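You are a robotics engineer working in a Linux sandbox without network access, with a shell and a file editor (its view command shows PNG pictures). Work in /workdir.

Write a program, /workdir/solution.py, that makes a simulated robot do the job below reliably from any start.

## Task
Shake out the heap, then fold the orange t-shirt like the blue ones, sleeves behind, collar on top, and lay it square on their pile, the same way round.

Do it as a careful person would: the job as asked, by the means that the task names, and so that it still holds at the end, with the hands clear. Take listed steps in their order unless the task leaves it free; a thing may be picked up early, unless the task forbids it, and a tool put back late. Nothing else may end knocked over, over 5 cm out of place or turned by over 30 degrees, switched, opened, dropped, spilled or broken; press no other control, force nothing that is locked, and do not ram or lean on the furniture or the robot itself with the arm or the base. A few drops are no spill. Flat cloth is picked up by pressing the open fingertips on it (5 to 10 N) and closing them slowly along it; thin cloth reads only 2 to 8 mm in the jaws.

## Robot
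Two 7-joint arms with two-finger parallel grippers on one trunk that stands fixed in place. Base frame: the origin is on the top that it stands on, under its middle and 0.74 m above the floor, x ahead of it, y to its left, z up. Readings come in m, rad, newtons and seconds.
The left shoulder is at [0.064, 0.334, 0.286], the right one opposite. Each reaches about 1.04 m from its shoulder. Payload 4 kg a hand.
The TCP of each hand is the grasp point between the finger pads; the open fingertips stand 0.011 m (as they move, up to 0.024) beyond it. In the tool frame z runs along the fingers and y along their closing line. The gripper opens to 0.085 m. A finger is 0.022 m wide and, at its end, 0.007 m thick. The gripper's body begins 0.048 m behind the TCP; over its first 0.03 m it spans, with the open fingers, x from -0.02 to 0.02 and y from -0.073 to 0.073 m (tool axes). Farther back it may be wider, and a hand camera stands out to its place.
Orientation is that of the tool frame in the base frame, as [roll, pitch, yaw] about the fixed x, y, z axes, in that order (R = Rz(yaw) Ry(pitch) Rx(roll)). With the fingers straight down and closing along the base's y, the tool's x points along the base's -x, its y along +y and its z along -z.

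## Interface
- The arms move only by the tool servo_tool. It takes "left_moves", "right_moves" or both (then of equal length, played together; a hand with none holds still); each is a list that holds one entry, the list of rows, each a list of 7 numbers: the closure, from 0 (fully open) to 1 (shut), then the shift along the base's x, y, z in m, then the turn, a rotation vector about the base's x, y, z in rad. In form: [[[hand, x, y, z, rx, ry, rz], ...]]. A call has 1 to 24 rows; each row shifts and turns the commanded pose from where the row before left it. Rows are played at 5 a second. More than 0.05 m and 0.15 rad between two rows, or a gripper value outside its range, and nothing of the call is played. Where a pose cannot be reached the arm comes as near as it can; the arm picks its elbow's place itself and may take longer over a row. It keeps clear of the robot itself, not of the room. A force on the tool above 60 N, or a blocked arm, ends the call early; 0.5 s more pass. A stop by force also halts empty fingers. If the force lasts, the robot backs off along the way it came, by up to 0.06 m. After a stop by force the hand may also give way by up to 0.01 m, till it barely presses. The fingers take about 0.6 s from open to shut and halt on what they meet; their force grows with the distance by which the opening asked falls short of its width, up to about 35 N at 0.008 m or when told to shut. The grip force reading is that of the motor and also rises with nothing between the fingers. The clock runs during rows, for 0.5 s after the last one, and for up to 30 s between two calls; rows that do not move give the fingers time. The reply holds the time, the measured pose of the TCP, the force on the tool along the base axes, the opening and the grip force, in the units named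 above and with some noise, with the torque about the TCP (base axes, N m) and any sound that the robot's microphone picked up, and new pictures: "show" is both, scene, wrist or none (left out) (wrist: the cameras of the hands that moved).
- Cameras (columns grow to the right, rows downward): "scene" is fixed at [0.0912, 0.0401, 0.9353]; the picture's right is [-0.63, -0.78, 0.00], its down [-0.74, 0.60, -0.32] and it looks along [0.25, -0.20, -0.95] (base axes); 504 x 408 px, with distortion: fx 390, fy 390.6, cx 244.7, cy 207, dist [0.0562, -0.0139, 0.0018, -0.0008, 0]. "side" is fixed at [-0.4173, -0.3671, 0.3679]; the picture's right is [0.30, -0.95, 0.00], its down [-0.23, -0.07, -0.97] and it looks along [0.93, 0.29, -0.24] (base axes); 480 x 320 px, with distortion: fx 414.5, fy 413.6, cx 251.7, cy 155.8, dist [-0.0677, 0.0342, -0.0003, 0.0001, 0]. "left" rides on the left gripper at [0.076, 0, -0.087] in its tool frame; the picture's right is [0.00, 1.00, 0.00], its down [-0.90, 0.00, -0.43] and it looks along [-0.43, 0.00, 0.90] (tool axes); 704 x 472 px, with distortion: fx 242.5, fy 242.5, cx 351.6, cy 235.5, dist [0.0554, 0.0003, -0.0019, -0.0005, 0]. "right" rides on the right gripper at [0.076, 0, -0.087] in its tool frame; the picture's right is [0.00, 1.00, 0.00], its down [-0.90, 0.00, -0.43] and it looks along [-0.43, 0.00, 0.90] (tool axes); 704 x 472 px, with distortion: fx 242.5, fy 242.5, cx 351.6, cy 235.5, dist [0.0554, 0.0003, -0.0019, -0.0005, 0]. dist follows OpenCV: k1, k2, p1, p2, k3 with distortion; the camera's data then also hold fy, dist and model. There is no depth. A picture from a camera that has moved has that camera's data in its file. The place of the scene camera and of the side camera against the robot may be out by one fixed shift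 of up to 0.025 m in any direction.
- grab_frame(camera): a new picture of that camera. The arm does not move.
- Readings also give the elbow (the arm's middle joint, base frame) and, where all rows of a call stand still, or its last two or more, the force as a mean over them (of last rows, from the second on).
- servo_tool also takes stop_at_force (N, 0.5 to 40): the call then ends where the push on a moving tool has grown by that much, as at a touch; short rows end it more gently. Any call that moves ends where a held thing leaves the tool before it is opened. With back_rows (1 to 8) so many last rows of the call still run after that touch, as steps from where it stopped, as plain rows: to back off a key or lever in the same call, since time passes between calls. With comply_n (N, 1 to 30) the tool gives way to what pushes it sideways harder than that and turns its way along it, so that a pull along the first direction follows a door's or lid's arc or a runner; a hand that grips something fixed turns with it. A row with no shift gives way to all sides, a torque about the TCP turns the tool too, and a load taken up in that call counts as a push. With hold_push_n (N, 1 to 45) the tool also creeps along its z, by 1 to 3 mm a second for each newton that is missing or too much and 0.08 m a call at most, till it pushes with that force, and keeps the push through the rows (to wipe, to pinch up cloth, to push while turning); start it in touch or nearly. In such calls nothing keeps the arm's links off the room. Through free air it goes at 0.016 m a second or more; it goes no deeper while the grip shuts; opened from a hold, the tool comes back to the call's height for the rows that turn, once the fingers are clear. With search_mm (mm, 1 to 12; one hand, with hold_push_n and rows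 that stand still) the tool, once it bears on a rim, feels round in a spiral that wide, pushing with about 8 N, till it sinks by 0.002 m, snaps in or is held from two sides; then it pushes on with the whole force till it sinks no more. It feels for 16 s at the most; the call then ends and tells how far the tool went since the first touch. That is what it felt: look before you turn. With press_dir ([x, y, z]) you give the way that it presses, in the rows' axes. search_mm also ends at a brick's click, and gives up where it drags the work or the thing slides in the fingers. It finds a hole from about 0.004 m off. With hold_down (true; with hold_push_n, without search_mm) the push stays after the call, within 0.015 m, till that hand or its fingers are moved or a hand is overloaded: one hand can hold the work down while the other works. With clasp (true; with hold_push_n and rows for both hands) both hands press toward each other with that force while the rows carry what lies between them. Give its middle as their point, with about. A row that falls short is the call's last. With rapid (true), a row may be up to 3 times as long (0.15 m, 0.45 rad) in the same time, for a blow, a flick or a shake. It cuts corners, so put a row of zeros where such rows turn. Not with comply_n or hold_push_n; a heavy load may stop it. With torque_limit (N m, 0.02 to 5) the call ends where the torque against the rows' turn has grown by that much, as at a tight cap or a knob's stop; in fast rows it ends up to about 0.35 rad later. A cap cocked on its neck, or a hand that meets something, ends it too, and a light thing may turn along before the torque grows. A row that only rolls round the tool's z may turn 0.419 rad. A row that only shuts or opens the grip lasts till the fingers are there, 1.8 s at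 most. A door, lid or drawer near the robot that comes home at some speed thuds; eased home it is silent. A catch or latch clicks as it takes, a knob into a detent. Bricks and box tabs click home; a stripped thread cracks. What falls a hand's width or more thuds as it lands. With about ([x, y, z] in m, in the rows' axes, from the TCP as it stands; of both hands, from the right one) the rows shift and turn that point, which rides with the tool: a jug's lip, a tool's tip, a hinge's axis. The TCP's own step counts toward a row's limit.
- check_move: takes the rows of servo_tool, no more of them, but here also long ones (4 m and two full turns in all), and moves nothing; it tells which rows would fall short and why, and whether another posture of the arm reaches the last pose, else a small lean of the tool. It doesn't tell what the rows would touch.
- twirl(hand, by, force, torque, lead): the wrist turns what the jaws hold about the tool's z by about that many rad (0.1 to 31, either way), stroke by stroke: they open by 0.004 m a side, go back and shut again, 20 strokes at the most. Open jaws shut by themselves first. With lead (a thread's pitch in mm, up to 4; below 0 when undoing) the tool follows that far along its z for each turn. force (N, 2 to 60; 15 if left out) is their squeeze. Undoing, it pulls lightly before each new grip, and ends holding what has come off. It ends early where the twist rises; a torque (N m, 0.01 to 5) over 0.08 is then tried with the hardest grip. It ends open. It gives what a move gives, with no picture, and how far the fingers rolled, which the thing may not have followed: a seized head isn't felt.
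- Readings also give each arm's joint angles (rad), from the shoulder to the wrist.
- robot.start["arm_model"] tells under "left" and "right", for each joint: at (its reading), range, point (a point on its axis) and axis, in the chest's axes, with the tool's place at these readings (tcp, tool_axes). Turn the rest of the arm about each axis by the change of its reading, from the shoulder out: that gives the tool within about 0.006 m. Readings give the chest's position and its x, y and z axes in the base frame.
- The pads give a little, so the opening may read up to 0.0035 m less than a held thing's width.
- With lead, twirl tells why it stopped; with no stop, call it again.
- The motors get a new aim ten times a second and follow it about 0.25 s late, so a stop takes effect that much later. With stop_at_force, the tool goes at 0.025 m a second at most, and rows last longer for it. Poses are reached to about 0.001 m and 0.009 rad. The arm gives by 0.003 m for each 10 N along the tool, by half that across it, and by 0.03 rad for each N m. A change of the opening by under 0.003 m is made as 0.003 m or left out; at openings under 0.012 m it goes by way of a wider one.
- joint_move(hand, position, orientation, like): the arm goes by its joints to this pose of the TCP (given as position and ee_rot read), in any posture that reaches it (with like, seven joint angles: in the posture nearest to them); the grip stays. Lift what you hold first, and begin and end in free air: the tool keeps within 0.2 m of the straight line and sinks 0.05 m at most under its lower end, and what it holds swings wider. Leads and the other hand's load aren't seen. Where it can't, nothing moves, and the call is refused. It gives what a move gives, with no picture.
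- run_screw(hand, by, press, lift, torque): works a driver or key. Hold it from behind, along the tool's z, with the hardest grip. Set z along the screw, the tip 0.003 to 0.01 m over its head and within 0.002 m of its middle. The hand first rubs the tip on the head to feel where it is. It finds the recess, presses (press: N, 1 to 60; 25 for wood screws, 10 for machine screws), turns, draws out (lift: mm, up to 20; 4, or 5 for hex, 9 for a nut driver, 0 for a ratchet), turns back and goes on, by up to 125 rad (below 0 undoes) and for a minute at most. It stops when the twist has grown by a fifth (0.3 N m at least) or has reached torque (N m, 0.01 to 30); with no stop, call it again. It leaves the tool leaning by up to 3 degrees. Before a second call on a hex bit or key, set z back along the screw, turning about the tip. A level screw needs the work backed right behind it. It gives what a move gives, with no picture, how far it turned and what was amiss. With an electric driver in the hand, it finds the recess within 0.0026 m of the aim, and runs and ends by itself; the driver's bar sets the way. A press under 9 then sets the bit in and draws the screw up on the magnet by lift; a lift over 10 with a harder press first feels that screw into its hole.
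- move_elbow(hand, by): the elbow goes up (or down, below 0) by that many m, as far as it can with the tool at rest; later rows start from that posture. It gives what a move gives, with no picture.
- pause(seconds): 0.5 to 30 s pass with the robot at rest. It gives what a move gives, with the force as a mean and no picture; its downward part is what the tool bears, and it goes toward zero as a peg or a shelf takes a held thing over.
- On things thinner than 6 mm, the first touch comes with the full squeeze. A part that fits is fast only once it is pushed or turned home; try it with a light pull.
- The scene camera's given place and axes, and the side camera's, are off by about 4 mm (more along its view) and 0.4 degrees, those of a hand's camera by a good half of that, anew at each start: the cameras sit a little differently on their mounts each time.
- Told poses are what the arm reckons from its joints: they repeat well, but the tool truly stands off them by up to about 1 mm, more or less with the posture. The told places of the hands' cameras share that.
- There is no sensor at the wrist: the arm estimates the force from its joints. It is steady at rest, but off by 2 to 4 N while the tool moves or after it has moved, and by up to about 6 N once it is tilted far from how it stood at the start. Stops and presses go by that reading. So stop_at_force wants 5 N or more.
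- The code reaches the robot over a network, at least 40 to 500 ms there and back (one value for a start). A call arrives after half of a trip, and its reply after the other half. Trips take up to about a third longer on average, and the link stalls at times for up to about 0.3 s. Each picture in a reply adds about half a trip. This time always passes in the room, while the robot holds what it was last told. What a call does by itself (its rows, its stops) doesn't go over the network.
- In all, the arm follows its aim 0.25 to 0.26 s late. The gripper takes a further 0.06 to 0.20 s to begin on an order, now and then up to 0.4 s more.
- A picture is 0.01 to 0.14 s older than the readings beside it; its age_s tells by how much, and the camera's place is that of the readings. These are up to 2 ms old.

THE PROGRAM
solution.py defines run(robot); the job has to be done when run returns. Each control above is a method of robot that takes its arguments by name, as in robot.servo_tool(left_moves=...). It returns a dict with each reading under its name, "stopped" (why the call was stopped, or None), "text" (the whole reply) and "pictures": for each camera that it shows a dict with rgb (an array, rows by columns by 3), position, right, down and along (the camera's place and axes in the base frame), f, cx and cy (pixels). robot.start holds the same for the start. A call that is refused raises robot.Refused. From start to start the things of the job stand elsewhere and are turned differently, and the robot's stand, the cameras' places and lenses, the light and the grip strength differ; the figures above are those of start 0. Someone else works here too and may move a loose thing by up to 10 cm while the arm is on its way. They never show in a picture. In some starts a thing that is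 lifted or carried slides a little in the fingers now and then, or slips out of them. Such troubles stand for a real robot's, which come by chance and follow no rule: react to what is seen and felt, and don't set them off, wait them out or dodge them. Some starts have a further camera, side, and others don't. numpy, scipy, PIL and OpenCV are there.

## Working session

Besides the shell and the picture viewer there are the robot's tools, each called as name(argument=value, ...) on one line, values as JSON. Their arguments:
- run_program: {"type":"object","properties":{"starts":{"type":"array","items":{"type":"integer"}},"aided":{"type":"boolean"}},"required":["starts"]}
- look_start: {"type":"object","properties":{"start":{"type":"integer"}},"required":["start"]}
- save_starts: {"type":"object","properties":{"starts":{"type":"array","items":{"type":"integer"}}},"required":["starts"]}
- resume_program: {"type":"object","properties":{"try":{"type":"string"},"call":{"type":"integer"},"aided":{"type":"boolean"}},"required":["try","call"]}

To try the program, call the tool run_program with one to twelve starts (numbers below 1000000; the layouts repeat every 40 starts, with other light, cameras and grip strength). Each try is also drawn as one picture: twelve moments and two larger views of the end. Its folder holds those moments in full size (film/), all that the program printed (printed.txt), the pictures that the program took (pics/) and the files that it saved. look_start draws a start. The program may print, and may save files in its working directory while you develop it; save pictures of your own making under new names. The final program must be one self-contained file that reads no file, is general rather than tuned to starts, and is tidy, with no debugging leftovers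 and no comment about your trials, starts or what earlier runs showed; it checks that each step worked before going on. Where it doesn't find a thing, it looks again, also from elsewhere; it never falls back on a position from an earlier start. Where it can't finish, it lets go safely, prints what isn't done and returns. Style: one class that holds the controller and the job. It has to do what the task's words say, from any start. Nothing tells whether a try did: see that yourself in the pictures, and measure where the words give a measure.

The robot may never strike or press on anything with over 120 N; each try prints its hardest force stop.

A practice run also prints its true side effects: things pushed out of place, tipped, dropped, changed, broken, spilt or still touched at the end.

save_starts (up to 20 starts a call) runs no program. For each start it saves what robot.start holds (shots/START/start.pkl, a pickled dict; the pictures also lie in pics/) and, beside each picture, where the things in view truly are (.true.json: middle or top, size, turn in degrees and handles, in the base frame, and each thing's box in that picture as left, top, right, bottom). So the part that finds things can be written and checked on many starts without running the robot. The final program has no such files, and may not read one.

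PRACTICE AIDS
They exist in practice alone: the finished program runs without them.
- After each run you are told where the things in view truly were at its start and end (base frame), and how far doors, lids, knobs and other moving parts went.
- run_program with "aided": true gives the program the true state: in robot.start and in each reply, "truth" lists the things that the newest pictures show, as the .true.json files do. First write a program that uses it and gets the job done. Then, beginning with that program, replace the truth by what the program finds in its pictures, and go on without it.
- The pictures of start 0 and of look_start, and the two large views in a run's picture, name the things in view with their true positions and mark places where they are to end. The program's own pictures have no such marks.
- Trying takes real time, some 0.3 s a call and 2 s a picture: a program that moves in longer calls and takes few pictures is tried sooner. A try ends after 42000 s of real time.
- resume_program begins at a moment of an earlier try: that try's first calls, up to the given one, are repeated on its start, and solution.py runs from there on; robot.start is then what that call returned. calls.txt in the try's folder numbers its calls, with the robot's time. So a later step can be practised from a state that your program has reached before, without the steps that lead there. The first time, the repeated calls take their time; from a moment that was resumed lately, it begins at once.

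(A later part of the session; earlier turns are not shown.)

```bash
cd /workdir; cat dev/p/6_job.py
```

```text
    # Spreading the shirt

    @staticmethod
    def tip(cloth, point, inset=0.018, gap=0.05, leeway=0.026):
        near = cloth.points[norm(cloth.points - point, axis=1) < 0.06]
        out = unit(point - near.mean(0))
        return Spot(point - inset * out, heading(out), False, gap, leeway)

    def tips(self, cloth, origin):
        """The points of the shirt that stick out, those farthest from an origin first."""
        points = cloth.outline[cv2.convexHull(cloth.outline.astype(np.float32),
                                              returnPoints=False)[:, 0]]
        found = []
        for point in points[np.argsort(-norm(points - origin, axis=1))]:
            if all(norm(point - other) > 0.05 for other in found):
                found.append(point)
        return found

    @staticmethod
    def flap(cloth, held):
        """What sticks out most from the side of a shirt that hung from a point, if anything."""
        body = despeckled(cloth.mask, 0.034)
        depth = norm(cloth.points - held, axis=1)
        lengths = (CELL * ndimage.distance_transform_edt(~body)[cloth.mask]
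                   * (depth > 0.13) * (depth < depth.max() - 0.07))
        return cloth.points[lengths.argmax()] if body.any() and lengths.max() > 0.006 else None

    def hem_spots(self, cloth, corners):
        along = unit(corners[1] - corners[0])
        out = left_of(along) * np.sign(left_of(along) @ (corners[0] - cloth.points.mean(0)))
        spots = []
        for corner, inward in zip(corners, (along, -along)):
            points = local(corner + 0.024 * inward, out, cloth.points)
            edge = points[(abs(points[:, 0]) < 0.008) & (abs(points[:, 1]) < 0.06), 1]
            depth = 0.026 - (edge.max() if len(edge) else 0)
            spots.append(Spot(corner + 0.024 * inward - depth * out, heading(out), True, 0.036))
        return spots

    def released_corners(self, cloth, lay):
        """The corners of the hem that the hands have just laid down, if they lie clear."""
        corners = [self.tip_near(cloth, place(lay.end, lay.drag, (0.15 * x, 0.02)),
                                 unit(place(0, lay.drag, (x, 1)))) for x in (1, -1)]
        found = all(corner is not None for corner in corners)
        return corners if found and 0.22 < norm(corners[0] - corners[1]) < 0.35 else None

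    def lays_since(self, holds):
        """The holds used since the last of some kinds."""
        return list(itertools.takewhile(lambda hold: hold not in holds,
                                        (laid.hold for laid in reversed(self.lays))))

    def offers(self, cloth):
        """The ways to take the shirt next, each with a cost for the work that then remains.

        What hangs lowest from any point is a corner or a cuff, and what hangs lowest from
        that lies diagonally opposite. Held by these ends, the shirt opens but for one fold.
        Only the collar and the hem lead to each other; a sleeve between them is the way out.
        """
        hold, lay = self.last or (None, None)
        held = cloth.points.mean(0) if lay is None else lay.end + 0.3 * bool(hold.span) * lay.drag
        tips = self.tips(cloth, held)[:5]
        for tip in tips:
            shorter = norm(tips[0] - held) - norm(tip - held)
            yield 200 + 300 * shorter, BY_ONE_TIP, [self.tip(cloth, tip, 0.016, leeway=0.052)]
        if lay is None:
            return
        if hold == BY_ONE_TIP and cdist(cloth.outline, cloth.outline).max() < 0.43:
            flap = self.flap(cloth, held)
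            if flap is not None:
                yield 180, BY_A_FLAP, [self.tip(cloth, flap, 0.016)]

        first = self.tips(cloth, tips[0])[0]
        ends = first, self.tips(cloth, first)[0]
        used = self.lays_since(ROPES)
        shape = self.recognise(cloth, lay.drag) if hold.span else None
        doubt = 300 * max(0.9 - shape.match, 0) if shape else 0
        tries = len(self.lays_since([BY_THE_ENDS]))
        if norm(ends[0] - ends[1]) > 0.44 - 0.008 * max(tries - 4, 0) * (shape is None):
            yield (100 + 50 * used.count(BY_THE_ENDS) + doubt, BY_THE_ENDS,
                   [self.tip(cloth, end) for end in ends])
        if hold in (BY_THE_HEM, TO_CHANGE_HANDS) and not (shape.match > 0.85 and shape.corners):
            if corners := self.released_corners(cloth, lay):
                shape, doubt = Shape(1, area(cloth.star) > 0.0003, corners, None), 15
        if shape is None or shape.match < 0.7:
            return

        face_up = shape.face_up
        if face_up is None:
            face_up = bool(hold == BY_THE_SLEEVES and lay.side < 0)
        order = slice(None, None, -1 if face_up else 1)
        if shape.cuffs:
            yield (45 + 40 * used.count(BY_THE_SLEEVES) + doubt, BY_THE_SLEEVES,
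                   [self.tip(cloth, cuff, 0.022, 0.06) for cuff in shape.cuffs[order]])
        if shape.corners:
            clean = area(cloth.mask) > (0.098 if hold == BY_THE_ENDS else 0.088)
            cost = 30 * used.count(BY_THE_HEM) + 70 * (not clean) + doubt
            spots = self.hem_spots(cloth, shape.corners[order])
            yield cost + 30 * face_up, BY_THE_HEM, spots
            yield cost + 35 + 30 * used.count(TO_CHANGE_HANDS), TO_CHANGE_HANDS, spots

    def choose_lay(self, cloth):
        """The cheapest offer and its plan.

        So that setbacks do not recur, they blur the costs and add to those of missed spots.
        """
        offers = []
        for cost, hold, spots in self.offers(cloth):
            cost += 100 * any(norm(spot.point - point) < 0.03 for spot in spots for point in self.missed)
            offers.append((cost + self.random.uniform(0, 10 * self.setbacks), hold, spots))
        least, best = np.inf, None
        for cost, hold, spots in sorted(offers, key=lambda offer: offer[0]):
            if cost + 5 < least:
                plan = self.plan_lay(hold, spots)
                if plan.spots and cost + plan.cost < least:
                    least, best = cost + plan.cost, (hold, plan)
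        if best is None:
            raise Setback("the shirt lies out of reach")
        return best

    def spread(self):
        """Shake the shirt out and lay it down till it is flat and face down, with room to fold."""
        cloth = self.look()
        while self.reading["t"] < TIME_LIMIT:
            hold, plan = self.choose_lay(cloth)
            cloth = self.lay(cloth, hold, plan)
            if hold == BY_THE_HEM:
                flat = self.fit_flat(cloth, -plan.choice.drag)
                side = self.free_side(cloth.points.mean(0), flat.ahead)
                if (self.is_flat(cloth, flat, side)
                        and self.fold_costs(cloth.points, flat, [side])[0] < IMPOSSIBLE):
                    return cloth, flat, side
        raise Setback("the shirt does not lie flat")

    def is_flat(self, cloth, flat, side):
        """Whether the shirt lies face down with its sleeves out, judged less strictly in time.

        The side that is not the free one may lean on the pile.
        """
        leniency = min(self.lays_since(ROPES).count(BY_THE_HEM) - 1, 3)
        x = side * local(flat.hem, flat.ahead, cloth.points)[:, 0]
        return (area(cloth.star) < 0.0003 and flat.share > 0.94 - 0.03 * leniency
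                and min(x.max(), 0.025 * self.meets_pile(cloth) - x.min()) > 0.16 - 0.002 * leniency)

    def fold_costs(self, points, flat, sides=(1, -1)):
        """The costs of folding in sides of a flat shirt, and of stacking it."""
        plans = [self.plan_side(points, flat, side) for side in sides] + [self.plan_stack(flat)]
        return [plan.cost if plan else IMPOSSIBLE for plan in plans]

    # Folding

    @staticmethod
    def edge_spot(origin, ahead, point, out, gap, leeway=0.0):
        """A spot at an edge, given in axes of its own."""
        return Spot(place(origin, ahead, point), heading(place(0, ahead, out)), True, gap, leeway)

    @staticmethod
    def swing(spots, grasps, targets):
        """Ways that take pinched spots through upright arcs to their targets."""
        shares = np.linspace(0, 1, 9)[1:]
        ways = {}
        for (hand, spot), target in zip(spots.items(), targets):
            grasp, line = grasps[hand], target - spot.point
            ways[hand] = moved(
                np.tile(grasp, (8, 1)),
                grasp[XY] + np.outer(1 - np.cos(np.pi * shares), target - grasp[XY]) / 2,
                grasp[Z] + (0.037 - grasp[Z]) * shares + 0.35 * norm(line) * np.sin(np.pi * shares),
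                lean=np.outer(1 - shares, grasp[LEAN]) + 0.3 * np.outer(shares, unit(line)))
        return ways

    def plan_side(self, points, flat, side):
        """How to fold in what lies beyond the fold line on one side; None if nothing does.

        The targets fall a little short, since a fold can be drawn in but not pushed out.
        """
        x, y = (local(flat.hem, flat.ahead, points) * (side, 1)).T
        beyond = x > FOLD_LINE + 0.026
        rows = []
        if np.sum(beyond & (y < 0.2)) > 10:
            rows.append(max(y[beyond].min(), -0.005) + 0.022)
        if np.sum(beyond & (y >= 0.2)) > 10:
            rows.append(y[np.argmax((x + 0.4 * y) * beyond * (y >= 0.2))] - 0.024)
        if not rows:
            return None
        points = np.array([(x[abs(y - row) < 0.008].max() - 0.026, row) for row in rows])
        points[:, 0] = np.maximum(points[:, 0], FOLD_LINE + 0.005)
        if len(rows) == 2 and rows[1] - rows[0] < 0.13:
            points = points[1:]
        spots = [self.edge_spot(flat.hem, flat.ahead, point * (side, 1), (side, 0), 0.036, 0.013)
                 for point in points]
        points[:, 0] -= np.maximum(2 * (points[:, 0] - FOLD_LINE) - 0.025 + 0.02 * (points[:, 1] < 0.2),
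                                   0.025)
        targets = place(flat.hem, flat.ahead, points * (side, 1))
        return self.plan(spots, lambda hands: [(0, targets)], self.swing)

    def draw_in(self, hands, flat, side):
        """Move what the hands hold inward till the fold lies on the fold line."""
        for unseen in (0.008, 0):
            overhangs = [self.overhang(hand, flat, side) for hand in hands]
            steps = np.clip([2 * (unseen if each is None else each) for each in overhangs], 0, 0.045)
            if steps.max() < 0.007:
                return
            self.follow({hand: [moved(self.at[hand], self.at[hand][XY] + step * side * left_of(flat.ahead))]
                         for hand, step in zip(hands, steps)})

    def look_at_flat(self, flat):
        """Find the shirt, and make sure that its middle still lies where it should."""
        cloth = self.look(place(flat.hem, flat.ahead, [(0, 0), (0, LENGTH)]))
        middle = list(itertools.product((-0.05, 0, 0.05), np.linspace(0.03, 0.35, 8)))
        if lookup(cloth.mask, place(flat.hem, flat.ahead, middle)).mean() < 0.85:
            raise Setback("the shirt no longer lies flat")
        return cloth

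    def fold_side(self, cloth, flat, side):
        """Fold one side in, with its sleeve, till nothing of it is left outside."""
        for _ in range(3):
            plan = self.plan_side(cloth.points, flat, side)
            if plan is None:
                break
            self.pinch(cloth, plan)
            try:
                self.follow(self.swing(plan.spots, self.at, plan.choice))
                self.draw_in(plan.spots, flat, side)
                self.smooth_out(plan.spots, 0.016 * side * left_of(flat.ahead))
            except Setback:
                self.let_go(lay_out=False)
            cloth = self.look_at_flat(flat)
        return cloth

    @staticmethod
    def slide(spots, grasps, choice):
        """Ways that draw the shirt along the table from one set of axes to another."""
        flat, goal = choice
        shares, rises = np.array([(0.05, 0.008), (0.5, 0.01), (0.95, 0.01), (1, 0.005)]).T
        ways = {}
        for hand in spots:
            grasp = grasps[hand]
            end = moved(grasp, place(goal.hem, goal.ahead, local(flat.hem, flat.ahead, grasp[XY])),
                        yaw=grasp[YAW] + wrap(heading(goal.ahead) - heading(flat.ahead)))
            ways[hand] = moved(grasp + np.outer(shares, end - grasp), z=grasp[Z] + rises)
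        return ways

    def plan_slide(self, cloth, flat, side):
        """How to draw the shirt away from the pile by the side that is folded in."""
        outline = np.c_[side * np.minimum(RIM[:, 0], FOLD_LINE), RIM[:, 1]]
        rows = np.array([0.085, 0.3])
        held = np.c_[side * (self.side_edge(cloth, flat, side, rows) - 0.026), rows]
        options = []
        for distance, slant, turn in itertools.product(
                np.arange(0.03, 0.14, 0.02), (-0.4, -0.2, 0, 0.2, 0.4), np.linspace(-0.24, 0.24, 7)):
            ahead = towards(heading(flat.ahead) + turn)
            middle = place(flat.hem, flat.ahead, (side * distance, 0.2 + slant * distance))
            goal = Flat(middle - 0.2 * ahead, ahead, flat.share)
            points, ends = (place(goal.hem, goal.ahead, part) for part in (outline, held))
            if abs(turn) * 0.2 < distance:
                cost = (excess(0.035 - self.pile_distance(points).min(), 0.012)
                        + self.clutter(points).max() + self.footing(ends).sum()
                        + 150 * distance ** 2 + 8 * slant ** 2 + 40 * turn ** 2)
                ease = min(sum(lookup(self.ease[hand][0], end) for hand, end in zip(order, ends))
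                           for order in ORDERS)
                options.append((cost + ease, cost, goal, points))
        options.sort(key=lambda option: option[0])
        choices = [(cost + np.minimum(self.fold_costs(points, goal, [-side]), 40).sum(), (flat, goal))
                   for _, cost, goal, points in options[:24:2]]
        spots = [self.edge_spot(flat.hem, flat.ahead, point, (side, 0), 0.036) for point in held]
        return self.plan(spots, lambda hands: choices, self.slide)

    def make_room(self, cloth, flat, side):
        """Draw the shirt clear of the pile, which also pulls its other side flat."""
        plan = self.plan_slide(cloth, flat, side)
        if plan.spots is None:
            return cloth, flat
        self.pinch(cloth, plan)
        self.follow(self.slide(plan.spots, self.at, plan.choice), step=0.025)
        flat = plan.choice[1]
        self.release(dict.fromkeys(plan.spots, -0.015 * side * left_of(flat.ahead)))
        cloth = self.look_at_flat(flat)
        return cloth, self.fit_fold(cloth, flat, side)

    def fold_sides(self, cloth, flat, side):
        """Fold both sides in, the free one first. Returns the strip that is left, and its axes."""
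        cloth = self.fold_side(cloth, flat, side)
        flat = self.fit_fold(cloth, flat, side)
        if self.meets_pile(cloth):
            cloth, flat = self.make_room(cloth, flat, side)
        cloth = self.fold_side(cloth, flat, -side)
        strip = self.fit_strip(cloth, flat)
        if strip.share < 0.85 or area(cloth.star) > 0.001:
            raise Setback("the sides are not folded in evenly")
        return cloth, strip

    # Stacking

    def stack_path(self, row, neck):
        """The path of the shoulders, pinched at a row of the strip, as it is laid on the pile.

        The hem lands where it leaves just enough cloth to reach the far edge and, from
        there, the near one.
        """
        edge = self.pile.size[1] / 2
        landing, end = neck - 3 * edge - 0.038, edge - (neck - row) + 0.012
        path = [(landing, row + 0.075, 0), (landing, row + 0.045, 0), (-edge - 0.022, row - 0.135, 0),
                (-edge + 0.045, row - 0.17, 0), (end - 0.075, 0.143, -0.1), (end - 0.03, 0.083, -0.2),
                (end, 0.036, -0.3)]
        return np.array(path) + (0, PILE_HEIGHT, 0)

    def lay_on_pile(self):
        return Lay(self.pile.centre, -self.pile.collar, 1)

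    def stack_ways(self, spots, grasps, choice):
        """Ways that peel the strip off the table, carry it to the pile and lay it down."""
        path, peel = choice
        span = norm(spots["left"].point - spots["right"].point) + 0.004
        down = self.hang_poses(spots, grasps, self.lay_on_pile(), span, None, path)
        shares, rises = np.array([(0, 0.06), (0.6, 0.55), (1, 1)]).T
        up = {hand: moved(np.tile(grasp, (3, 1)), grasp[XY] + np.outer(shares, peel),
                          grasp[Z] + rises * (path[0, 1] - grasp[Z]))
              for hand, grasp in grasps.items()}
        over = self.carry({hand: up[hand][-1] for hand in HANDS},
                          {hand: down[hand][0] for hand in HANDS})
        return {hand: np.vstack([up[hand], over[hand][2:-1], down[hand]]) for hand in HANDS}

    def plan_stack(self, strip, column=0.074, row=LENGTH - 0.062, neck=LENGTH):
        spots = [self.edge_spot(strip.hem, strip.ahead, (x, row), (0, 1), 0.066)
                 for x in (-column, column)]
        path = self.stack_path(row, neck)
        choices = [(cost, (path, -peel * strip.ahead)) for cost, peel in ((0, 0.26), (3, 0.18), (7, 0.1))]
        return self.plan(spots, lambda hands: choices, self.stack_ways)

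    def stack(self, cloth, strip):
        """Hang the strip from its shoulders and fold it in half as it is laid on the pile."""
        x, y = local(strip.hem, strip.ahead, cloth.points).T
        column = np.clip(abs(np.percentile(x[y > y.max() - 0.09], (1, 99))).mean() - 0.022,
                         0.066, 0.078)
        row = np.mean([y[abs(x - at) < 0.008].max() for at in (-column, column)]) - 0.052
        self.find_pile(self.pile.centre)
        plan = self.plan_stack(strip, column, row, y.max())
        self.pinch(cloth, plan)
        ways, down = self.stack_ways(plan.spots, self.at, plan.choice), plan.choice[0][1:]
        self.follow({hand: way[:-len(down)] for hand, way in ways.items()}, step=0.04)
        self.raise_elbows()
        self.reading = self.robot.pause(seconds=1.0)
        span = self.stretch(2 * column + 0.004)
        self.follow(self.hang_poses(plan.spots, plan.grasps, self.lay_on_pile(), span, None, down),
                    step=0.033)
        self.smooth_out(HANDS, 0.06 * self.pile.collar)

    def look_at_pile(self):
        corners = np.array([(-0.5, -0.5), (0.5, 0.5)]) * self.pile.size
        return self.look(place(self.pile.centre, self.pile.collar, corners), PILE_HEIGHT + 0.012)

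    def is_neat(self, cloth):
        """Whether the shirt covers the pile, print up, with nothing sticking out."""
        points = local(self.pile.centre, self.pile.collar, cloth.points)
        low, high = np.percentile(points, (1, 99), axis=0)
        misses = np.r_[low + self.pile.size / 2, high - self.pile.size / 2]
        beside = self.blue_mask(cloth.view) & ~grown(cloth.mask, 0.03)
        return (abs(misses).max() < 0.02 and abs(high - low - self.pile.size).max() < 0.022
                and (np.maximum(low - points, points - high) < 0.013).all()
                and area(cloth.star) > 0.001 and area(beside) < 0.0005)

    def do_job(self):
        if self.pile is None:
            self.survey()
        while True:
            self.stack(*self.fold_sides(*self.spread()))
            if self.is_neat(self.look_at_pile()):
                return
            if self.reading["t"] > LAST_RESTART:
                print("The shirt lies folded on the pile, but not squarely.")
                return

    def attempt(self, step, *arguments):
        """Take a step. Returns what went wrong, if anything."""
        try:
            step(*arguments)
        except (Setback, self.robot.Refused, ValueError) as setback:
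            return setback
        return None

    def work(self):
        """Do the job, starting over after a setback for as long as there is time."""
        while setback := self.attempt(self.do_job):
            self.attempt(self.let_go)
            self.setbacks += 1
            if self.reading["t"] > TIME_LIMIT or self.setbacks > 20:
                print(f"The shirt is not neatly folded on the pile: {setback}.")
                break
        self.attempt(self.play, {hand: [moved(here, z=max(here[Z], 0.25))]
                                 for hand, here in self.at.items()})


def run(robot):
    ShirtFolder(robot).work()
```

```bash
cd /workdir; cat dev/p/1_head.py dev/p/3_vision.py
```

```text
"""Shake out a heaped t-shirt, fold it like the ones on the pile and lay it on them.

The heap is drawn out by its ends, then laid down by the sleeves and by the hem till it
lies flat and face down. Its sides are folded in. Hung from its shoulders, it is then
laid on the pile hem first, out to the far edge and back, so that the collar ends on top.
"""
import itertools
import re
from collections import namedtuple

import cv2
import numpy as np
from numpy.linalg import norm
from scipy import ndimage
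from scipy.spatial.distance import cdist
from scipy.spatial.transform import Rotation

# The arms. Lengths are in m and angles in rad, in the base frame.
HANDS = ("left", "right")
ORDERS = (HANDS, HANDS[::-1])
OTHER = {"left": "right", "right": "left"}
SIDE = {"left": 1, "right": -1}
SHOULDER = {hand: np.array([0.06, 0.33 * SIDE[hand], 0.2857]) for hand in HANDS}
UPPER_ARM, FOREARM, HAND = 0.4208, 0.3143, 0.3095
OPEN = 0.085
HELD = 0.0012
YAW_RANGE = 2.7
IMPOSSIBLE = 120
TIME_LIMIT, LAST_RESTART = 1700, 1100

# A pose is the TCP's place, the heading of the hand camera's side, the tilt of the
# wrist from the vertical as a vector along the table, and the opening of the jaws.
XY, XYZ, Z, YAW, LEAN, GAP = slice(0, 2), slice(0, 3), 2, 3, slice(4, 6), 6
LEANS = np.array([lean for lean in itertools.product(np.arange(-7, 8) * 0.13, repeat=2)
                  if norm(lean) < 0.95])

# Balls that cover a hand: towards its camera, across the jaws, towards the wrist, radius.
HAND_BALLS = np.array([
    (0, 0, 0, 0.018), (0, 0.03, 0.05, 0.026), (0, -0.03, 0.05, 0.026), (0, 0, 0.09, 0.042),
    (0, 0, 0.14, 0.042), (0, 0, 0.2, 0.04), (0, 0, 0.255, 0.043), (0, 0, 0.31, 0.058),
    (0.078, 0, 0.095, 0.025), (0.055, 0.022, 0.165, 0.028), (0.055, -0.022, 0.165, 0.028)])
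ARM_RADII = np.r_[HAND_BALLS[:, 3], 0.046, 0.05, 0.056, 0.08, 0.058, 0.054, 0.05, 0.05]
IN_HAND, IN_UPPER_ARM = slice(0, len(HAND_BALLS)), slice(-3, None)

# Balls that cover the camera post and the foot of each arm: x, y, z, radius.
POST = np.array([(0, 0, 0.02, 0.046)]
                + [(x, 0, 0.09, 0.025) for x in np.arange(-0.09, 0.07, 0.0375)]
                + [(-0.28 * (z - 0.1), 0, z, 0.024) for z in np.arange(0.14, 0.85, 0.05)])
FEET = np.array([(*SHOULDER[hand][XY], z, radius) for hand in HANDS
                 for z, radius in ((0.04, 0.05), (0.11, 0.05), (0.18, 0.05), (0.2857, 0.065))])
STAND = np.r_[POST, FEET]
UPRIGHTS = np.array([(0, 0), SHOULDER["left"][XY], SHOULDER["right"][XY]])

# The shirt lying flat, x across it and y from the hem to the collar.
HALF_WIDTH, LENGTH, STAR = 0.157, 0.42, np.array([0.0, 0.265])
HALF_OUTLINE = [(HALF_WIDTH, 0), (HALF_WIDTH, 0.255), (0.19, 0.248), (0.225, 0.335),
                (0.125, 0.385), (0.048, LENGTH), (0.02, 0.405)]
OUTLINE = np.array(HALF_OUTLINE + [(-x, y) for x, y in HALF_OUTLINE[::-1]])
RIM = np.concatenate([np.linspace(start, end, int(norm(end - start) / 0.006), endpoint=False)
                      for start, end in zip(OUTLINE, np.roll(OUTLINE, -1, 0))])
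CORNERS = np.array([(-HALF_WIDTH, 0), (HALF_WIDTH, 0)])
CUFFS = np.array([(-0.215, 0.315), (0.215, 0.315)])
FOLD_LINE = 0.089

# The height of the pile, and how much of its width and length is too shaded to show blue.
PILE_HEIGHT, PILE_RIM = 0.042, np.array([0.004, 0.008])

# Pictures are redrawn as seen from above, on this grid.
CELL = 0.002
GRID = np.stack(np.meshgrid(np.arange(-0.2, 0.8, CELL), np.arange(-0.7, 0.7, CELL),
                            indexing="ij"), -1)
UPRIGHT_DISTANCE = norm(GRID[..., None, :] - UPRIGHTS, axis=-1).min(-1)

# A place to pinch and the heading from it out of the cloth. At a tip the jaws close
# across that heading. At an edge they close along it, and only the outer finger moves.
# The leeway is how much farther in it may be pinched to spare the arm.
Spot = namedtuple("Spot", "point out at_edge gap leeway", defaults=(0.026,))
View = namedtuple("View", "rgb warmth seen table orange blue white")
Cloth = namedtuple("Cloth", "mask points outline star view")
Pile = namedtuple("Pile", "centre collar size")
Shape = namedtuple("Shape", "match face_up corners cuffs")
Flat = namedtuple("Flat", "hem ahead share")
Plan = namedtuple("Plan", "cost spots grasps choice")

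# Where hands end a drag, its direction, and 1 or -1 as the first point is left or right.
Lay = namedtuple("Lay", "end drag side")
Laid = namedtuple("Laid", "hold lay")

# A way to hold the shirt and drag it down. It gives the most distance between the hands,
# the length that hangs, how far the held tips point ahead, and the sides allowed with their
# costs. The rest is in the lay's axes, for side 1: the boxes that need free table (half
# width, front, rear, weight), and the pairs of points to be pinched later. These are tips
# unless the way out of their edge is given. If handed, the first is the left hand's.
Hold = namedtuple("Hold", "span drop splay sides boxes pairs")
Pair = namedtuple("Pair", "first second out handed", defaults=(None, False))
BY_ONE_TIP = Hold(
    0.0, 0.46, 1.57, sides=((1, 0),),
    boxes=((0.05, -0.05, -0.3, 0.1), (0.05, -0.33, -0.47, 0.3)),
    pairs=(Pair((0, 0), (0, -0.44)), Pair((0.04, 0), (0.04, -0.35)),
           Pair((-0.04, 0), (-0.04, -0.35))))
BY_A_FLAP = BY_ONE_TIP._replace(drop=0.45)
ROPES = (BY_ONE_TIP, BY_A_FLAP)
BY_THE_ENDS = Hold(
    0.5, 0.27, 0.0, sides=((1, 0), (-1, 0)),
    boxes=((0.235, 0.01, -0.1, 0.03), (0.13, -0.14, -0.29, 0.05)),
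    pairs=(Pair((-0.22, -0.02), (0.1, -0.27)), Pair((-0.1, -0.27), (0.22, -0.02))))
BY_THE_SLEEVES = Hold(
    0.44, 0.3, 0.0, sides=((1, 0), (-1, 25)),
    boxes=((0.21, 0.01, -0.04, 0.02), (0.15, -0.08, -0.22, 0.03), (0.16, -0.27, -0.32, 0.2)),
    pairs=(Pair((-0.135, -0.27), (0.135, -0.27), (0, -1), True),))
BY_THE_HEM = Hold(
    0.305, 0.4, 0.8, sides=((-1, 0),),
    boxes=((0.1, 0.02, -0.37, 0.3), (0.155, 0.02, -0.33, 0.06), (0.21, -0.25, -0.32, 0.02),
           (0.05, -0.395, -0.395, 0.3)),
    pairs=(Pair((0.13, 0), (0.175, -0.28), (1, 0)), Pair((-0.13, 0), (-0.175, -0.28), (-1, 0)),
           Pair((-0.072, -0.352), (0.072, -0.352), (0, -1), True)))
TO_CHANGE_HANDS = Hold(
    0.305, 0.4, 0.8, sides=((1, 30), (-1, 0)),
    boxes=((0.15, 0.02, -0.08, 0.2), (0.15, -0.12, -0.3, 0.02), (0.05, -0.38, -0.38, 0.02)),
    pairs=(Pair((-0.135, 0), (0.135, 0), (0, 1), True),))


class Setback(Exception):
    """A step did not have the effect that the next one needs."""


def wrap(angle):
    return (angle + np.pi) % (2 * np.pi) - np.pi


def unit(vector):
    return vector / np.maximum(norm(vector, axis=-1, keepdims=True), 1e-9)


def heading(vector):
    return np.arctan2(vector[..., 1], vector[..., 0])


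def bearing(line):
    """The heading of a line from the right hand to the left, with no jump unless they cross."""
    return np.pi / 2 + wrap(heading(line) - np.pi / 2)


def towards(angle):
    return np.stack([np.cos(angle), np.sin(angle)], -1)


def left_of(vector):
    return np.stack([-vector[..., 1], vector[..., 0]], -1)


def place(origin, ahead, points):
    """Base coordinates of points given as (to the right, ahead) from an origin."""
    points = np.asarray(points, float)
    return origin + points[..., 1:] * ahead - points[..., :1] * left_of(ahead)


def local(origin, ahead, points):
    """The inverse of place."""
    offset = points - origin
    return np.stack([-(offset * left_of(ahead)).sum(-1), (offset * ahead).sum(-1)], -1)


def excess(amount, scale):
    """A penalty for the part of an amount that lies above zero."""
    return (np.maximum(amount, 0) / scale) ** 2


def tangle(left, right):
    """A penalty for arms that come close, seen from above, with hands at these places."""
    shares = np.array([[0.4], [0.6], [0.8], [1]])
    left, right = (SHOULDER[hand][XY] + shares * (at[..., None, :] - SHOULDER[hand][XY])
                   for hand, at in zip(HANDS, (left, right)))
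    return excess(0.125 - norm(left[..., None, :] - right[..., None, :, :], axis=-1)
                  .min((-1, -2)), 0.02)


def lookup(image, points):
    """The values of an image on the grid at places on the table."""
    index = np.rint((points - GRID[0, 0]) / CELL).astype(int)
    index = np.clip(index, 0, np.array(GRID.shape[:2]) - 1)
    return image[index[..., 0], index[..., 1]]


def disc(radius):
    return cv2.getStructuringElement(cv2.MORPH_ELLIPSE, (2 * round(radius / CELL) + 1,) * 2)


def grown(mask, radius):
    return cv2.dilate(mask.astype(np.uint8), disc(radius)) > 0


def despeckled(mask, radius):
    return cv2.morphologyEx(mask.astype(np.uint8), cv2.MORPH_OPEN, disc(radius)) > 0


def largest(mask):
    labels, count = ndimage.label(mask)
    return labels == 1 + np.argmax(np.bincount(labels.ravel())[1:]) if count else mask


def hull(mask):
    filled = np.zeros(mask.shape, np.uint8)
    if mask.any():
        cv2.fillConvexPoly(filled, cv2.convexHull(cv2.findNonZero(mask.astype(np.uint8))), 1)
    return filled > 0


def area(mask):
    return np.count_nonzero(mask) * CELL ** 2


def pose(xy, z, yaw=0.0, lean=(0, 0), gap=OPEN):
    return np.r_[xy, z, yaw, lean, gap]


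def moved(start, xy=None, z=None, yaw=None, lean=None, gap=None):
    """A copy of a pose, or of many, with some parts replaced."""
    result = np.array(start, float)
    for part, value in ((XY, xy), (Z, z), (YAW, yaw), (LEAN, lean), (GAP, gap)):
        if value is not None:
            result[..., part] = value
    return result


def rotation(poses):
    yaw, lean = poses[..., YAW, None], poses[..., LEAN]
    tilt = Rotation.from_rotvec(np.concatenate([left_of(lean), 0 * yaw], -1))
    return tilt * Rotation.from_rotvec(yaw * [0, 0, 1]) * Rotation.from_rotvec([np.pi, 0, 0])


def fingertip(gap):
    """How far the fingertips stand beyond the TCP at an opening."""
    return np.sqrt(0.057 ** 2 - (gap / 2 - 0.006) ** 2) - 0.0327


def subdivided(starts, ways, step, turn):
    """Poses from the starts through the ways, no more than a step and a turn apart."""
    full = {hand: np.vstack([starts[hand], way]) for hand, way in ways.items()}
    counts = 0
    for way in full.values():
        change = np.diff(way, axis=0)
        tilt = norm(change[:, LEAN], axis=1)
        swing = np.hypot(abs(change[:, YAW]) + 0.45 * tilt, tilt)
        counts = np.maximum(counts, np.maximum(norm(change[:, XYZ], axis=1) / step, swing / turn))
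    times = np.concatenate([index + np.linspace(0, 1, int(count) + 2)[1:]
                            for index, count in enumerate(counts)])
    return {hand: np.stack([np.interp(times, np.arange(len(way)), column) for column in way.T], 1)
            for hand, way in full.items()}
    # Seeing

    def view(self, camera, height=None):
        """Take a picture, redraw it from above and sort its colours."""
        picture = self.robot.grab_frame(camera=camera)["pictures"][camera]
        eye = np.array(picture["position"], float)
        level = self.ground(GRID) + 0.005 if height is None else np.full(GRID.shape[:2], height)
        rays = np.dstack([GRID, level]) - eye
        x, y, depth = (rays @ np.array(picture[axis]) for axis in ("right", "down", "along"))
        x, y = x / np.maximum(depth, 0.01), y / np.maximum(depth, 0.01)
        k1, k2, p1, p2, k3 = picture.get("dist", np.zeros(5))
        r2 = np.minimum(x * x + y * y, 4)
        scale = 1 + r2 * (k1 + r2 * (k2 + r2 * k3))
        column = (x * scale + 2 * p1 * x * y + p2 * (r2 + 2 * x * x)) * picture["f"] + picture["cx"]
        row = ((y * scale + 2 * p2 * x * y + p1 * (r2 + 2 * y * y))
               * picture.get("fy", picture["f"]) + picture["cy"])
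        rows, columns = picture["rgb"].shape[:2]
        seen = (r2 < 4) & (column > 2) & (column < columns - 3) & (row > 2) & (row < rows - 3)
        seen &= ~self.hidden(camera, eye, rays[::4, ::4])
        if height is None:
            for z in (PILE_HEIGHT / 2, PILE_HEIGHT):
                passes = eye[XY] + rays[..., XY] * (z - eye[Z]) / rays[..., 2:]
                seen &= (level > z) | (self.pile_distance(passes) > -0.003)
        rgb = cv2.remap(picture["rgb"], column.astype(np.float32), row.astype(np.float32),
                        cv2.INTER_LINEAR)
        foot = eye[XY] - rays[..., XY] * eye[Z] / np.minimum(rays[..., 2:], -0.01)
        return self.sort_colours(camera, rgb, seen, lookup(self.edge_distance, foot) > 0.01)

    def sort_colours(self, camera, rgb, seen, inland):
        """Sort cells by their colour against that of the table.

        Bright light pales the shirt to the colour of the floor, so the limit for orange
        adapts only inland, where there is table behind it.
        """
        shade = np.log(cv2.GaussianBlur(rgb, (3, 3), 0) + 8.0)
        colour = np.dstack([shade[..., 0] - shade[..., 1], shade[..., 2] - shade[..., 1],
                            shade[..., 1]])
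        green = seen & (colour[..., 0] < -0.06) & (colour[..., 1] < 0.02) & (shade[..., 1] > 4)
        if green.sum() < 500:
            green = np.ones_like(seen)
        tint = self.tint.setdefault(camera, np.median(colour[green][:, :2], 0))
        level = np.median(colour[green][:, 2])
        red, blue, light = np.moveaxis(colour - [*tint, level], -1, 0)
        warmth = red - blue
        seen = seen & ~grown(despeckled((light < -0.6) & (abs(warmth) < 0.3), 0.004), 0.004)
        warm = warmth[~grown(~(seen & inland & (warmth > 0.15)), 0.008)]
        limit = np.clip(0.55 * np.percentile(warm, 10), 0.15, 0.42) if len(warm) else 0.42
        orange = seen & (warmth > np.where(inland, limit, 0.42))
        white = (seen & ~orange & (warmth > -0.42) & (red > 0.08)
                 & (light > min(0.2, np.log(240) - level)))
        return View(rgb, warmth, seen, table=seen & ~orange & (abs(red) < 0.11) & (abs(blue) < 0.11),
                    orange=orange, blue=seen & (warmth < -0.2), white=white)

    def hidden(self, camera, eye, rays):
        """The cells that the robot hides from a camera."""
        balls = [STAND]
        for hand in HANDS:
            arm = np.c_[self.limbs(hand, self.at[hand]), ARM_RADII]
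            balls.append(arm[len(HAND_BALLS):] if hand == camera else arm)
        balls = np.concatenate(balls)
        offsets = balls[:, :3] - eye
        along = unit(rays) @ offsets.T
        blocked = (along > 0) & ((offsets ** 2).sum(1) - along ** 2 < balls[:, 3] ** 2)
        return np.kron(blocked.any(-1), np.ones((4, 4), bool))

    def hold_camera_over(self, centre, points=None, height=0.55):
        """Bring a hand's camera over a place and park the other hand. Returns the hand."""
        choices = []
        for hand, turn, tilt, drop in itertools.product(
                HANDS, np.arange(-1.5, 1.6, 0.5), (0, 0.2), (0, 0.05, 0.1, 0.15)):
            yaw = heading(centre - SHOULDER[hand][XY]) + turn
            ahead = towards(yaw)
            goal = pose(centre + ahead * ((height - drop) * np.tan(0.13 - tilt) - 0.076 + 0.087 * tilt),
                        height - drop - 0.087 - 0.076 * tilt, yaw, -ahead * tilt)
            depth = 0 if points is None else np.ptp(points @ ahead)
< truncated lines 325-354 >
..., (0.3, 0.2), (0.42, 0.4)):
            self.travel({hand: pose((reach, spread * SIDE[hand]), 0.44) for hand in HANDS})
            self.play({"left": [self.at["left"]]})
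            views = [self.view(hand, 0.0) for hand in HANDS]
            self.travel({hand: self.parked(hand) for hand in HANDS})
            views.append(self.view("scene", 0.0))
            top = self.table_top(views)
            heap, pile = (max((largest(despeckled(getattr(view, colour) & top, 0.006))
                               for view in views), key=area) for colour in ("orange", "blue"))
            if area(heap) > 0.003 and area(pile) > 0.003:
                self.edge_distance = CELL * (ndimage.distance_transform_edt(top)
                                             - ndimage.distance_transform_edt(~top))
                self.ease = {hand: self.ease_map(hand) for hand in HANDS}
                self.centre = GRID[heap].mean(0)
                if self.find_pile(GRID[pile].mean(0)):
                    return
        raise Setback("the heap or the pile is not to be seen")

    def find_pile(self, near):
        """Measure the pile from straight above, unless a part of it is covered.

        Its print lies at the end of the fold, opposite the collar.
        """
        for _ in range(3):
            view = self.view(self.hold_camera_over(near, height=0.48), PILE_HEIGHT - 0.006)
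            blue = self.blue_mask(view)
            if area(blue) < 0.003:
                continue
            centre, sides, angle = cv2.minAreaRect(GRID[blue].astype(np.float32))
            centre, offset = np.array(centre), norm(centre - near)
            near = centre
            star = largest(despeckled(view.white & hull(blue), 0.004))
            if offset < 0.04:
                if not (star.any() and 0.175 < min(sides) < 0.21 < max(sides) < 0.26):
                    return False
                collar = towards(np.radians(angle + 90 * (sides[1] > sides[0])))
                collar *= np.sign(collar @ (centre - GRID[star].mean(0)))
                self.pile = Pile(centre, collar, np.sort(sides) + PILE_RIM)
                self.places.clear()
                return True
        return False

    def pile_distance(self, points):
        """How far points lie outside the pile; negative on it."""
        if self.pile is None:
            return np.ones(points.shape[:-1])
        beyond = abs(local(self.pile.centre, self.pile.collar, points)) - self.pile.size / 2
        return norm(np.maximum(beyond, 0), axis=-1) + np.minimum(beyond.max(-1), 0)

    def ground(self, points):
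        return PILE_HEIGHT * (self.pile_distance(points) < 0)

    def shirt_mask(self, view):
        """The shirt, and its print if that shows."""
        orange = despeckled(view.orange & (self.edge_distance > -0.004), 0.002)
        labels, count = ndimage.label(despeckled(view.white & hull(largest(orange)), 0.002))
        star = np.zeros_like(orange)
        for label in range(1, count + 1):
            patch = labels == label
            rim = grown(patch, 0.008) & ~grown(patch, 0.002)
            if rim.any() and orange[rim].mean() > 0.4 and view.blue[rim].mean() < 0.08:
                star |= patch
        mask = largest(orange | (grown(star, 0.004) & hull(largest(orange))))
        return ndimage.binary_fill_holes(mask), star

    def look(self, expected=None, height=None):
        """Find the shirt, from more than one place if a part of it is out of sight."""
        centre = self.centre if expected is None else expected.mean(0)
        merged = None
        for attempt in range(5):
            view = self.view(self.hold_camera_over(centre, expected), height)
            if not attempt and self.pile_has_moved(view):
                self.find_pile(GRID[self.blue_mask(view)].mean(0))
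                view = self.view(self.hold_camera_over(centre, expected), height)
            if merged is not None:
                fill = view.seen & ~merged.seen
                view = View(np.where(fill[..., None], view.rgb, merged.rgb),
                            *(np.where(fill, new, old) for new, old in zip(view[1:], merged[1:])))
            mask, star = self.shirt_mask(view)
            if area(mask) < 0.004:
                merged, expected = None, None
                centre = np.array([0.28, 0.2 * (attempt % 3 - 1)])
                continue
            unseen = grown(mask, 0.006) & ~view.seen & (UPRIGHT_DISTANCE > 0.09)
            self.centre = GRID[mask].mean(0)
            if merged is not None or (area(unseen) < 2e-4 and norm(self.centre - centre) < 0.1):
                outline = GRID[mask & ~ndimage.binary_erosion(mask)]
                return Cloth(mask, GRID[mask], outline, star, view)
            if norm(self.centre - centre) < 0.1:
                merged, centre = view, (GRID[unseen].mean(0) + self.centre) / 2
            else:
                centre = self.centre
        raise Setback("the shirt is not to be seen")

    def blue_mask(self, view):
        return largest(despeckled(view.blue & (self.edge_distance > 0), 0.004))

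    def pile_has_moved(self, view):
        distance = self.pile_distance(GRID)
        return area(self.blue_mask(view)) > 0.003 and (
            area(self.blue_mask(view) & (distance > 0.045)) > 0.001
            or area(despeckled(view.table & (distance < -0.025), 0.004)) > 0.001)

    def still_there(self, cloth, hand, point):
        """Whether a hovering hand sees the shirt where it lay before."""
        view = self.view(hand)
        inside = ~grown(~cloth.mask, 0.02) & (norm(GRID - point, axis=-1) < 0.2)
        return area(despeckled(inside & (view.table | view.blue), 0.004)) < 0.0005

    # Recognising how the shirt lies

    @staticmethod
    def thumbnail(mask, spot, ahead):
        """A coarse picture of a mask around a cell, with a direction upward."""
        axes = 4 * np.array([-left_of(ahead), ahead])[:, ::-1].T
        warp = np.c_[axes, np.array(spot)[::-1] - axes @ [39.5, 39.5]]
        flags = cv2.INTER_LINEAR | cv2.WARP_INVERSE_MAP
        soft = cv2.blur(mask.astype(np.float32), (5, 5))
        return cv2.warpAffine(soft, warp, (80, 80), flags=flags).ravel()

    def folded_shapes(self):
        """The outlines of the shirt folded once, along any line, and where that line is."""
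        pictures, layouts = [], []
        for normal in towards(np.radians(np.arange(0, 360, 5))):
            extent = (OUTLINE @ normal).max()
            for flap in np.arange(0, extent - normal @ (0, LENGTH / 2), 0.015):
                origin = normal * (extent - flap)
                outline = local(origin, normal, OUTLINE) / CELL
                picture = np.zeros((280, 480), np.uint8)
                for mirror in (1, -1):
                    cells = outline * (-1, mirror) + (240, 280)
                    cv2.fillPoly(picture, [np.int32(cells * 16)], 1, shift=4)
                moments = cv2.moments(picture)
                row, column = np.array([moments["m01"], moments["m10"]]) / moments["m00"]
                pictures.append(self.thumbnail(picture, (row, column), np.array([1.0, 0.0])))
                layouts.append((origin, normal, np.array([240 - column, row - 280]) * CELL))
        return np.array(pictures), layouts

    def recognise(self, cloth, drag):
        """Match the shirt, just laid down along a direction, to one folded once.

        Its corners and its cuffs, left before right as seen from above, are None where one
        is covered, and so is the face that is up where the flap may cover the print.
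        """
        pictures, layouts = self.shapes
        centre = cloth.points.mean(0)
        aheads = towards(heading(drag) + np.radians(np.arange(-20, 21, 2.5)))
        seen = np.array([self.thumbnail(cloth.mask, (centre - GRID[0, 0]) / CELL, ahead)
                         for ahead in aheads])
        common = pictures @ seen.T
        match = common / ((pictures ** 2).sum(1)[:, None] + (seen ** 2).sum(1) - common)
        starred = area(cloth.star) > 0.0003
        if starred:
            stars = np.array([self.folded(layout, STAR) for layout in layouts])
            found = local(centre, aheads, GRID[cloth.star].mean(0))
            match -= np.maximum(cdist(stars, found) - 0.045, 0)
        index, turn = np.unravel_index(match.argmax(), match.shape)
        origin, normal, _ = layout = layouts[index]

        def at(point):
            return place(centre, aheads[turn], self.folded(layout, point))

        def covered(point):
            twin = point - 2 * ((point - origin) @ normal) * normal
            return cv2.pointPolygonTest(OUTLINE.astype(np.float32), tuple(twin), True)

        def landmarks(points, least, most):
            found = []
            for point in points:
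                inside = point + 0.06 * unit(np.array([0, 0.23]) - point)
                tip = self.tip_near(cloth, at(point), unit(at(point) - at(inside)))
                if tip is None or covered(point) > 0.028:
                    return None
                found.append(tip)
            return found if least < norm(found[0] - found[1]) < most else None

        face_up = None if covered(STAR) > 0 else False
        if starred or self.print_peeps_out(cloth):
            face_up = bool((STAR - origin) @ normal < 0.02)
        return Shape(match[index, turn], face_up,
                     landmarks(CORNERS, 0.19, 0.345), landmarks(CUFFS, 0.15, 0.5))

    def print_peeps_out(self, cloth):
        inside = ~grown(~cloth.mask, 0.008) & (self.edge_distance > 0.02) & ~cloth.view.table
        warmth = cloth.view.warmth[inside & cloth.view.seen]
        return np.sum(warmth < 0.62 * np.percentile(warmth, 10)) >= 6

    @staticmethod
    def folded(layout, points):
        """Where points of the flat shirt come to lie, from the middle of the folded one."""
        origin, normal, middle = layout
        points = local(origin, normal, points)
        points[..., 1] = -abs(points[..., 1])
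        return points - middle

    @staticmethod
    def tip_near(cloth, point, outward):
        """The point of the outline that sticks out farthest near a place, if it is a tip."""
        near = cloth.outline[norm(cloth.outline - point, axis=1) < 0.055]
        if not len(near):
            return None
        tip = near[np.argmax(near @ outward)]
        sharp = area(norm(cloth.points - tip, axis=1) < 0.03) < 0.46 * np.pi * 0.03 ** 2
        return tip if sharp else None

    def meets_pile(self, cloth):
        return self.pile_distance(cloth.outline).min() < 0.02

    def free_side(self, middle, ahead):
        """1 or -1 as the right or the left side of the shirt is turned away from the pile."""
        return 1 if local(middle, ahead, self.pile.centre)[0] < 0 else -1

    def fit_flat(self, cloth, collar):
        """Bend the outline of the flat shirt onto the one seen.

        Returns the middle of the hem, the direction to the collar and the share of the
        outline that is where it should be, but for the sleeves and a side against the pile.
        """
        samples = RIM[(RIM[:, 1] < 0.22) | (abs(RIM[:, 0]) < 0.115)]
        if self.meets_pile(cloth):
            side = self.free_side(cloth.points.mean(0), collar)
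            samples = samples[(samples[:, 0] * side > -0.06) | (samples[:, 1] < 0.03)]

        def basis(points):
            x, y = points[:, 0], points[:, 1] - LENGTH / 2
            return np.c_[np.ones_like(x), x, y, 5 * x * y, 5 * y * y]

        start = place(cloth.points.mean(0), collar, samples - (0, 0.21))
        rigid = np.linalg.lstsq(basis(samples), start, rcond=None)[0]
        terms, stiffness = rigid, np.diag([0, 0.02, 0.02, 0.05, 0.05])
        for reach in np.geomspace(0.04, 0.008, 40):
            guess = basis(samples) @ terms
            distances = cdist(guess, cloth.outline)
            nearest, miss = cloth.outline[distances.argmin(1)], distances.min(1)
            visible = (lookup(self.edge_distance, guess) > 0.004) & lookup(cloth.view.seen, guess)
            weighted = basis(samples).T * visible / (1 + (miss / reach) ** 4)
            prior = np.vstack([terms[0], unit(terms[1:3]), np.zeros((2, 2))])
            terms = np.linalg.solve(weighted @ basis(samples) + stiffness,
                                    weighted @ nearest + stiffness @ prior)
        hem, waist, neck = basis(np.array([(0, 0), (0, 0.13), (0, LENGTH)])) @ terms
        ahead = unit(neck - waist)
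        sizes = norm(terms[1:3], axis=1)
        share = np.mean(miss[visible] < 0.012) * (0.9 < sizes.min() and sizes.max() < 1.1)
        return Flat(neck + ahead * ((hem - neck) @ ahead), ahead, share)

    @staticmethod
    def side_edge(cloth, flat, side, rows, width=0.008):
        """How far out the shirt reaches on one side, around each of some rows."""
        x, y = local(flat.hem, flat.ahead, cloth.points).T
        return np.array([(side * x)[abs(y - row) < width].max() for row in rows])

    def fit_fold(self, cloth, flat, side):
        """The axes of the shirt, from the edge of a side that is folded in."""
        rows = np.linspace(0.05, 0.33, 8)
        slope, offset = np.polyfit(rows, self.side_edge(cloth, flat, side, rows, 0.016), 1)
        if abs(slope) > 0.2 or abs(offset + 0.2 * slope - FOLD_LINE) > 0.04:
            raise Setback("a side is not folded in straight")
        return Flat(place(flat.hem, flat.ahead, (side * (offset - FOLD_LINE), 0)),
                    unit(place(0, flat.ahead, (side * slope, 1))), flat.share)

    def fit_strip(self, cloth, flat):
        """The axes of the shirt with its sides folded in, and the share of it that is even."""
        y = local(flat.hem, flat.ahead, cloth.points)[:, 1]
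        rows = np.linspace(y.min() + 0.04, y.max() - 0.07, 14)
        right, left = (self.side_edge(cloth, flat, side, rows, 0.004) for side in (1, -1))
        slope, offset = np.polyfit(rows, (right - left) / 2, 1)
        hem = np.percentile(y, 2) - 0.004
        even = abs(right + left - 2 * FOLD_LINE) < 0.029
        return Flat(place(flat.hem, flat.ahead, (offset + slope * hem, hem)),
                    unit(place(0, flat.ahead, (slope, 1))),
                    even.mean() * (abs(y.max() - hem - LENGTH) < 0.04))

    def overhang(self, hand, flat, side):
        """How far outside the fold line the fold lies, beside the hand that is making it."""
        view = self.view(hand, 0.014)
        rows = local(flat.hem, flat.ahead, self.at[hand][XY])[1] + np.arange(-0.07, 0.071, 0.01)
        columns = np.arange(0.05, 0.17, CELL)
        found = []
        for row in rows[(rows > 0.015) & (rows < 0.355)]:
            cells = place(flat.hem, flat.ahead, np.c_[side * columns, np.full(len(columns), row)])
            edge = columns[lookup(view.orange, cells)].max(initial=0)
            if edge and lookup(view.table, cells)[columns < edge + 0.014].any():
                found.append(edge - FOLD_LINE)
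        return np.median(found) if len(found) > 1 else None
```

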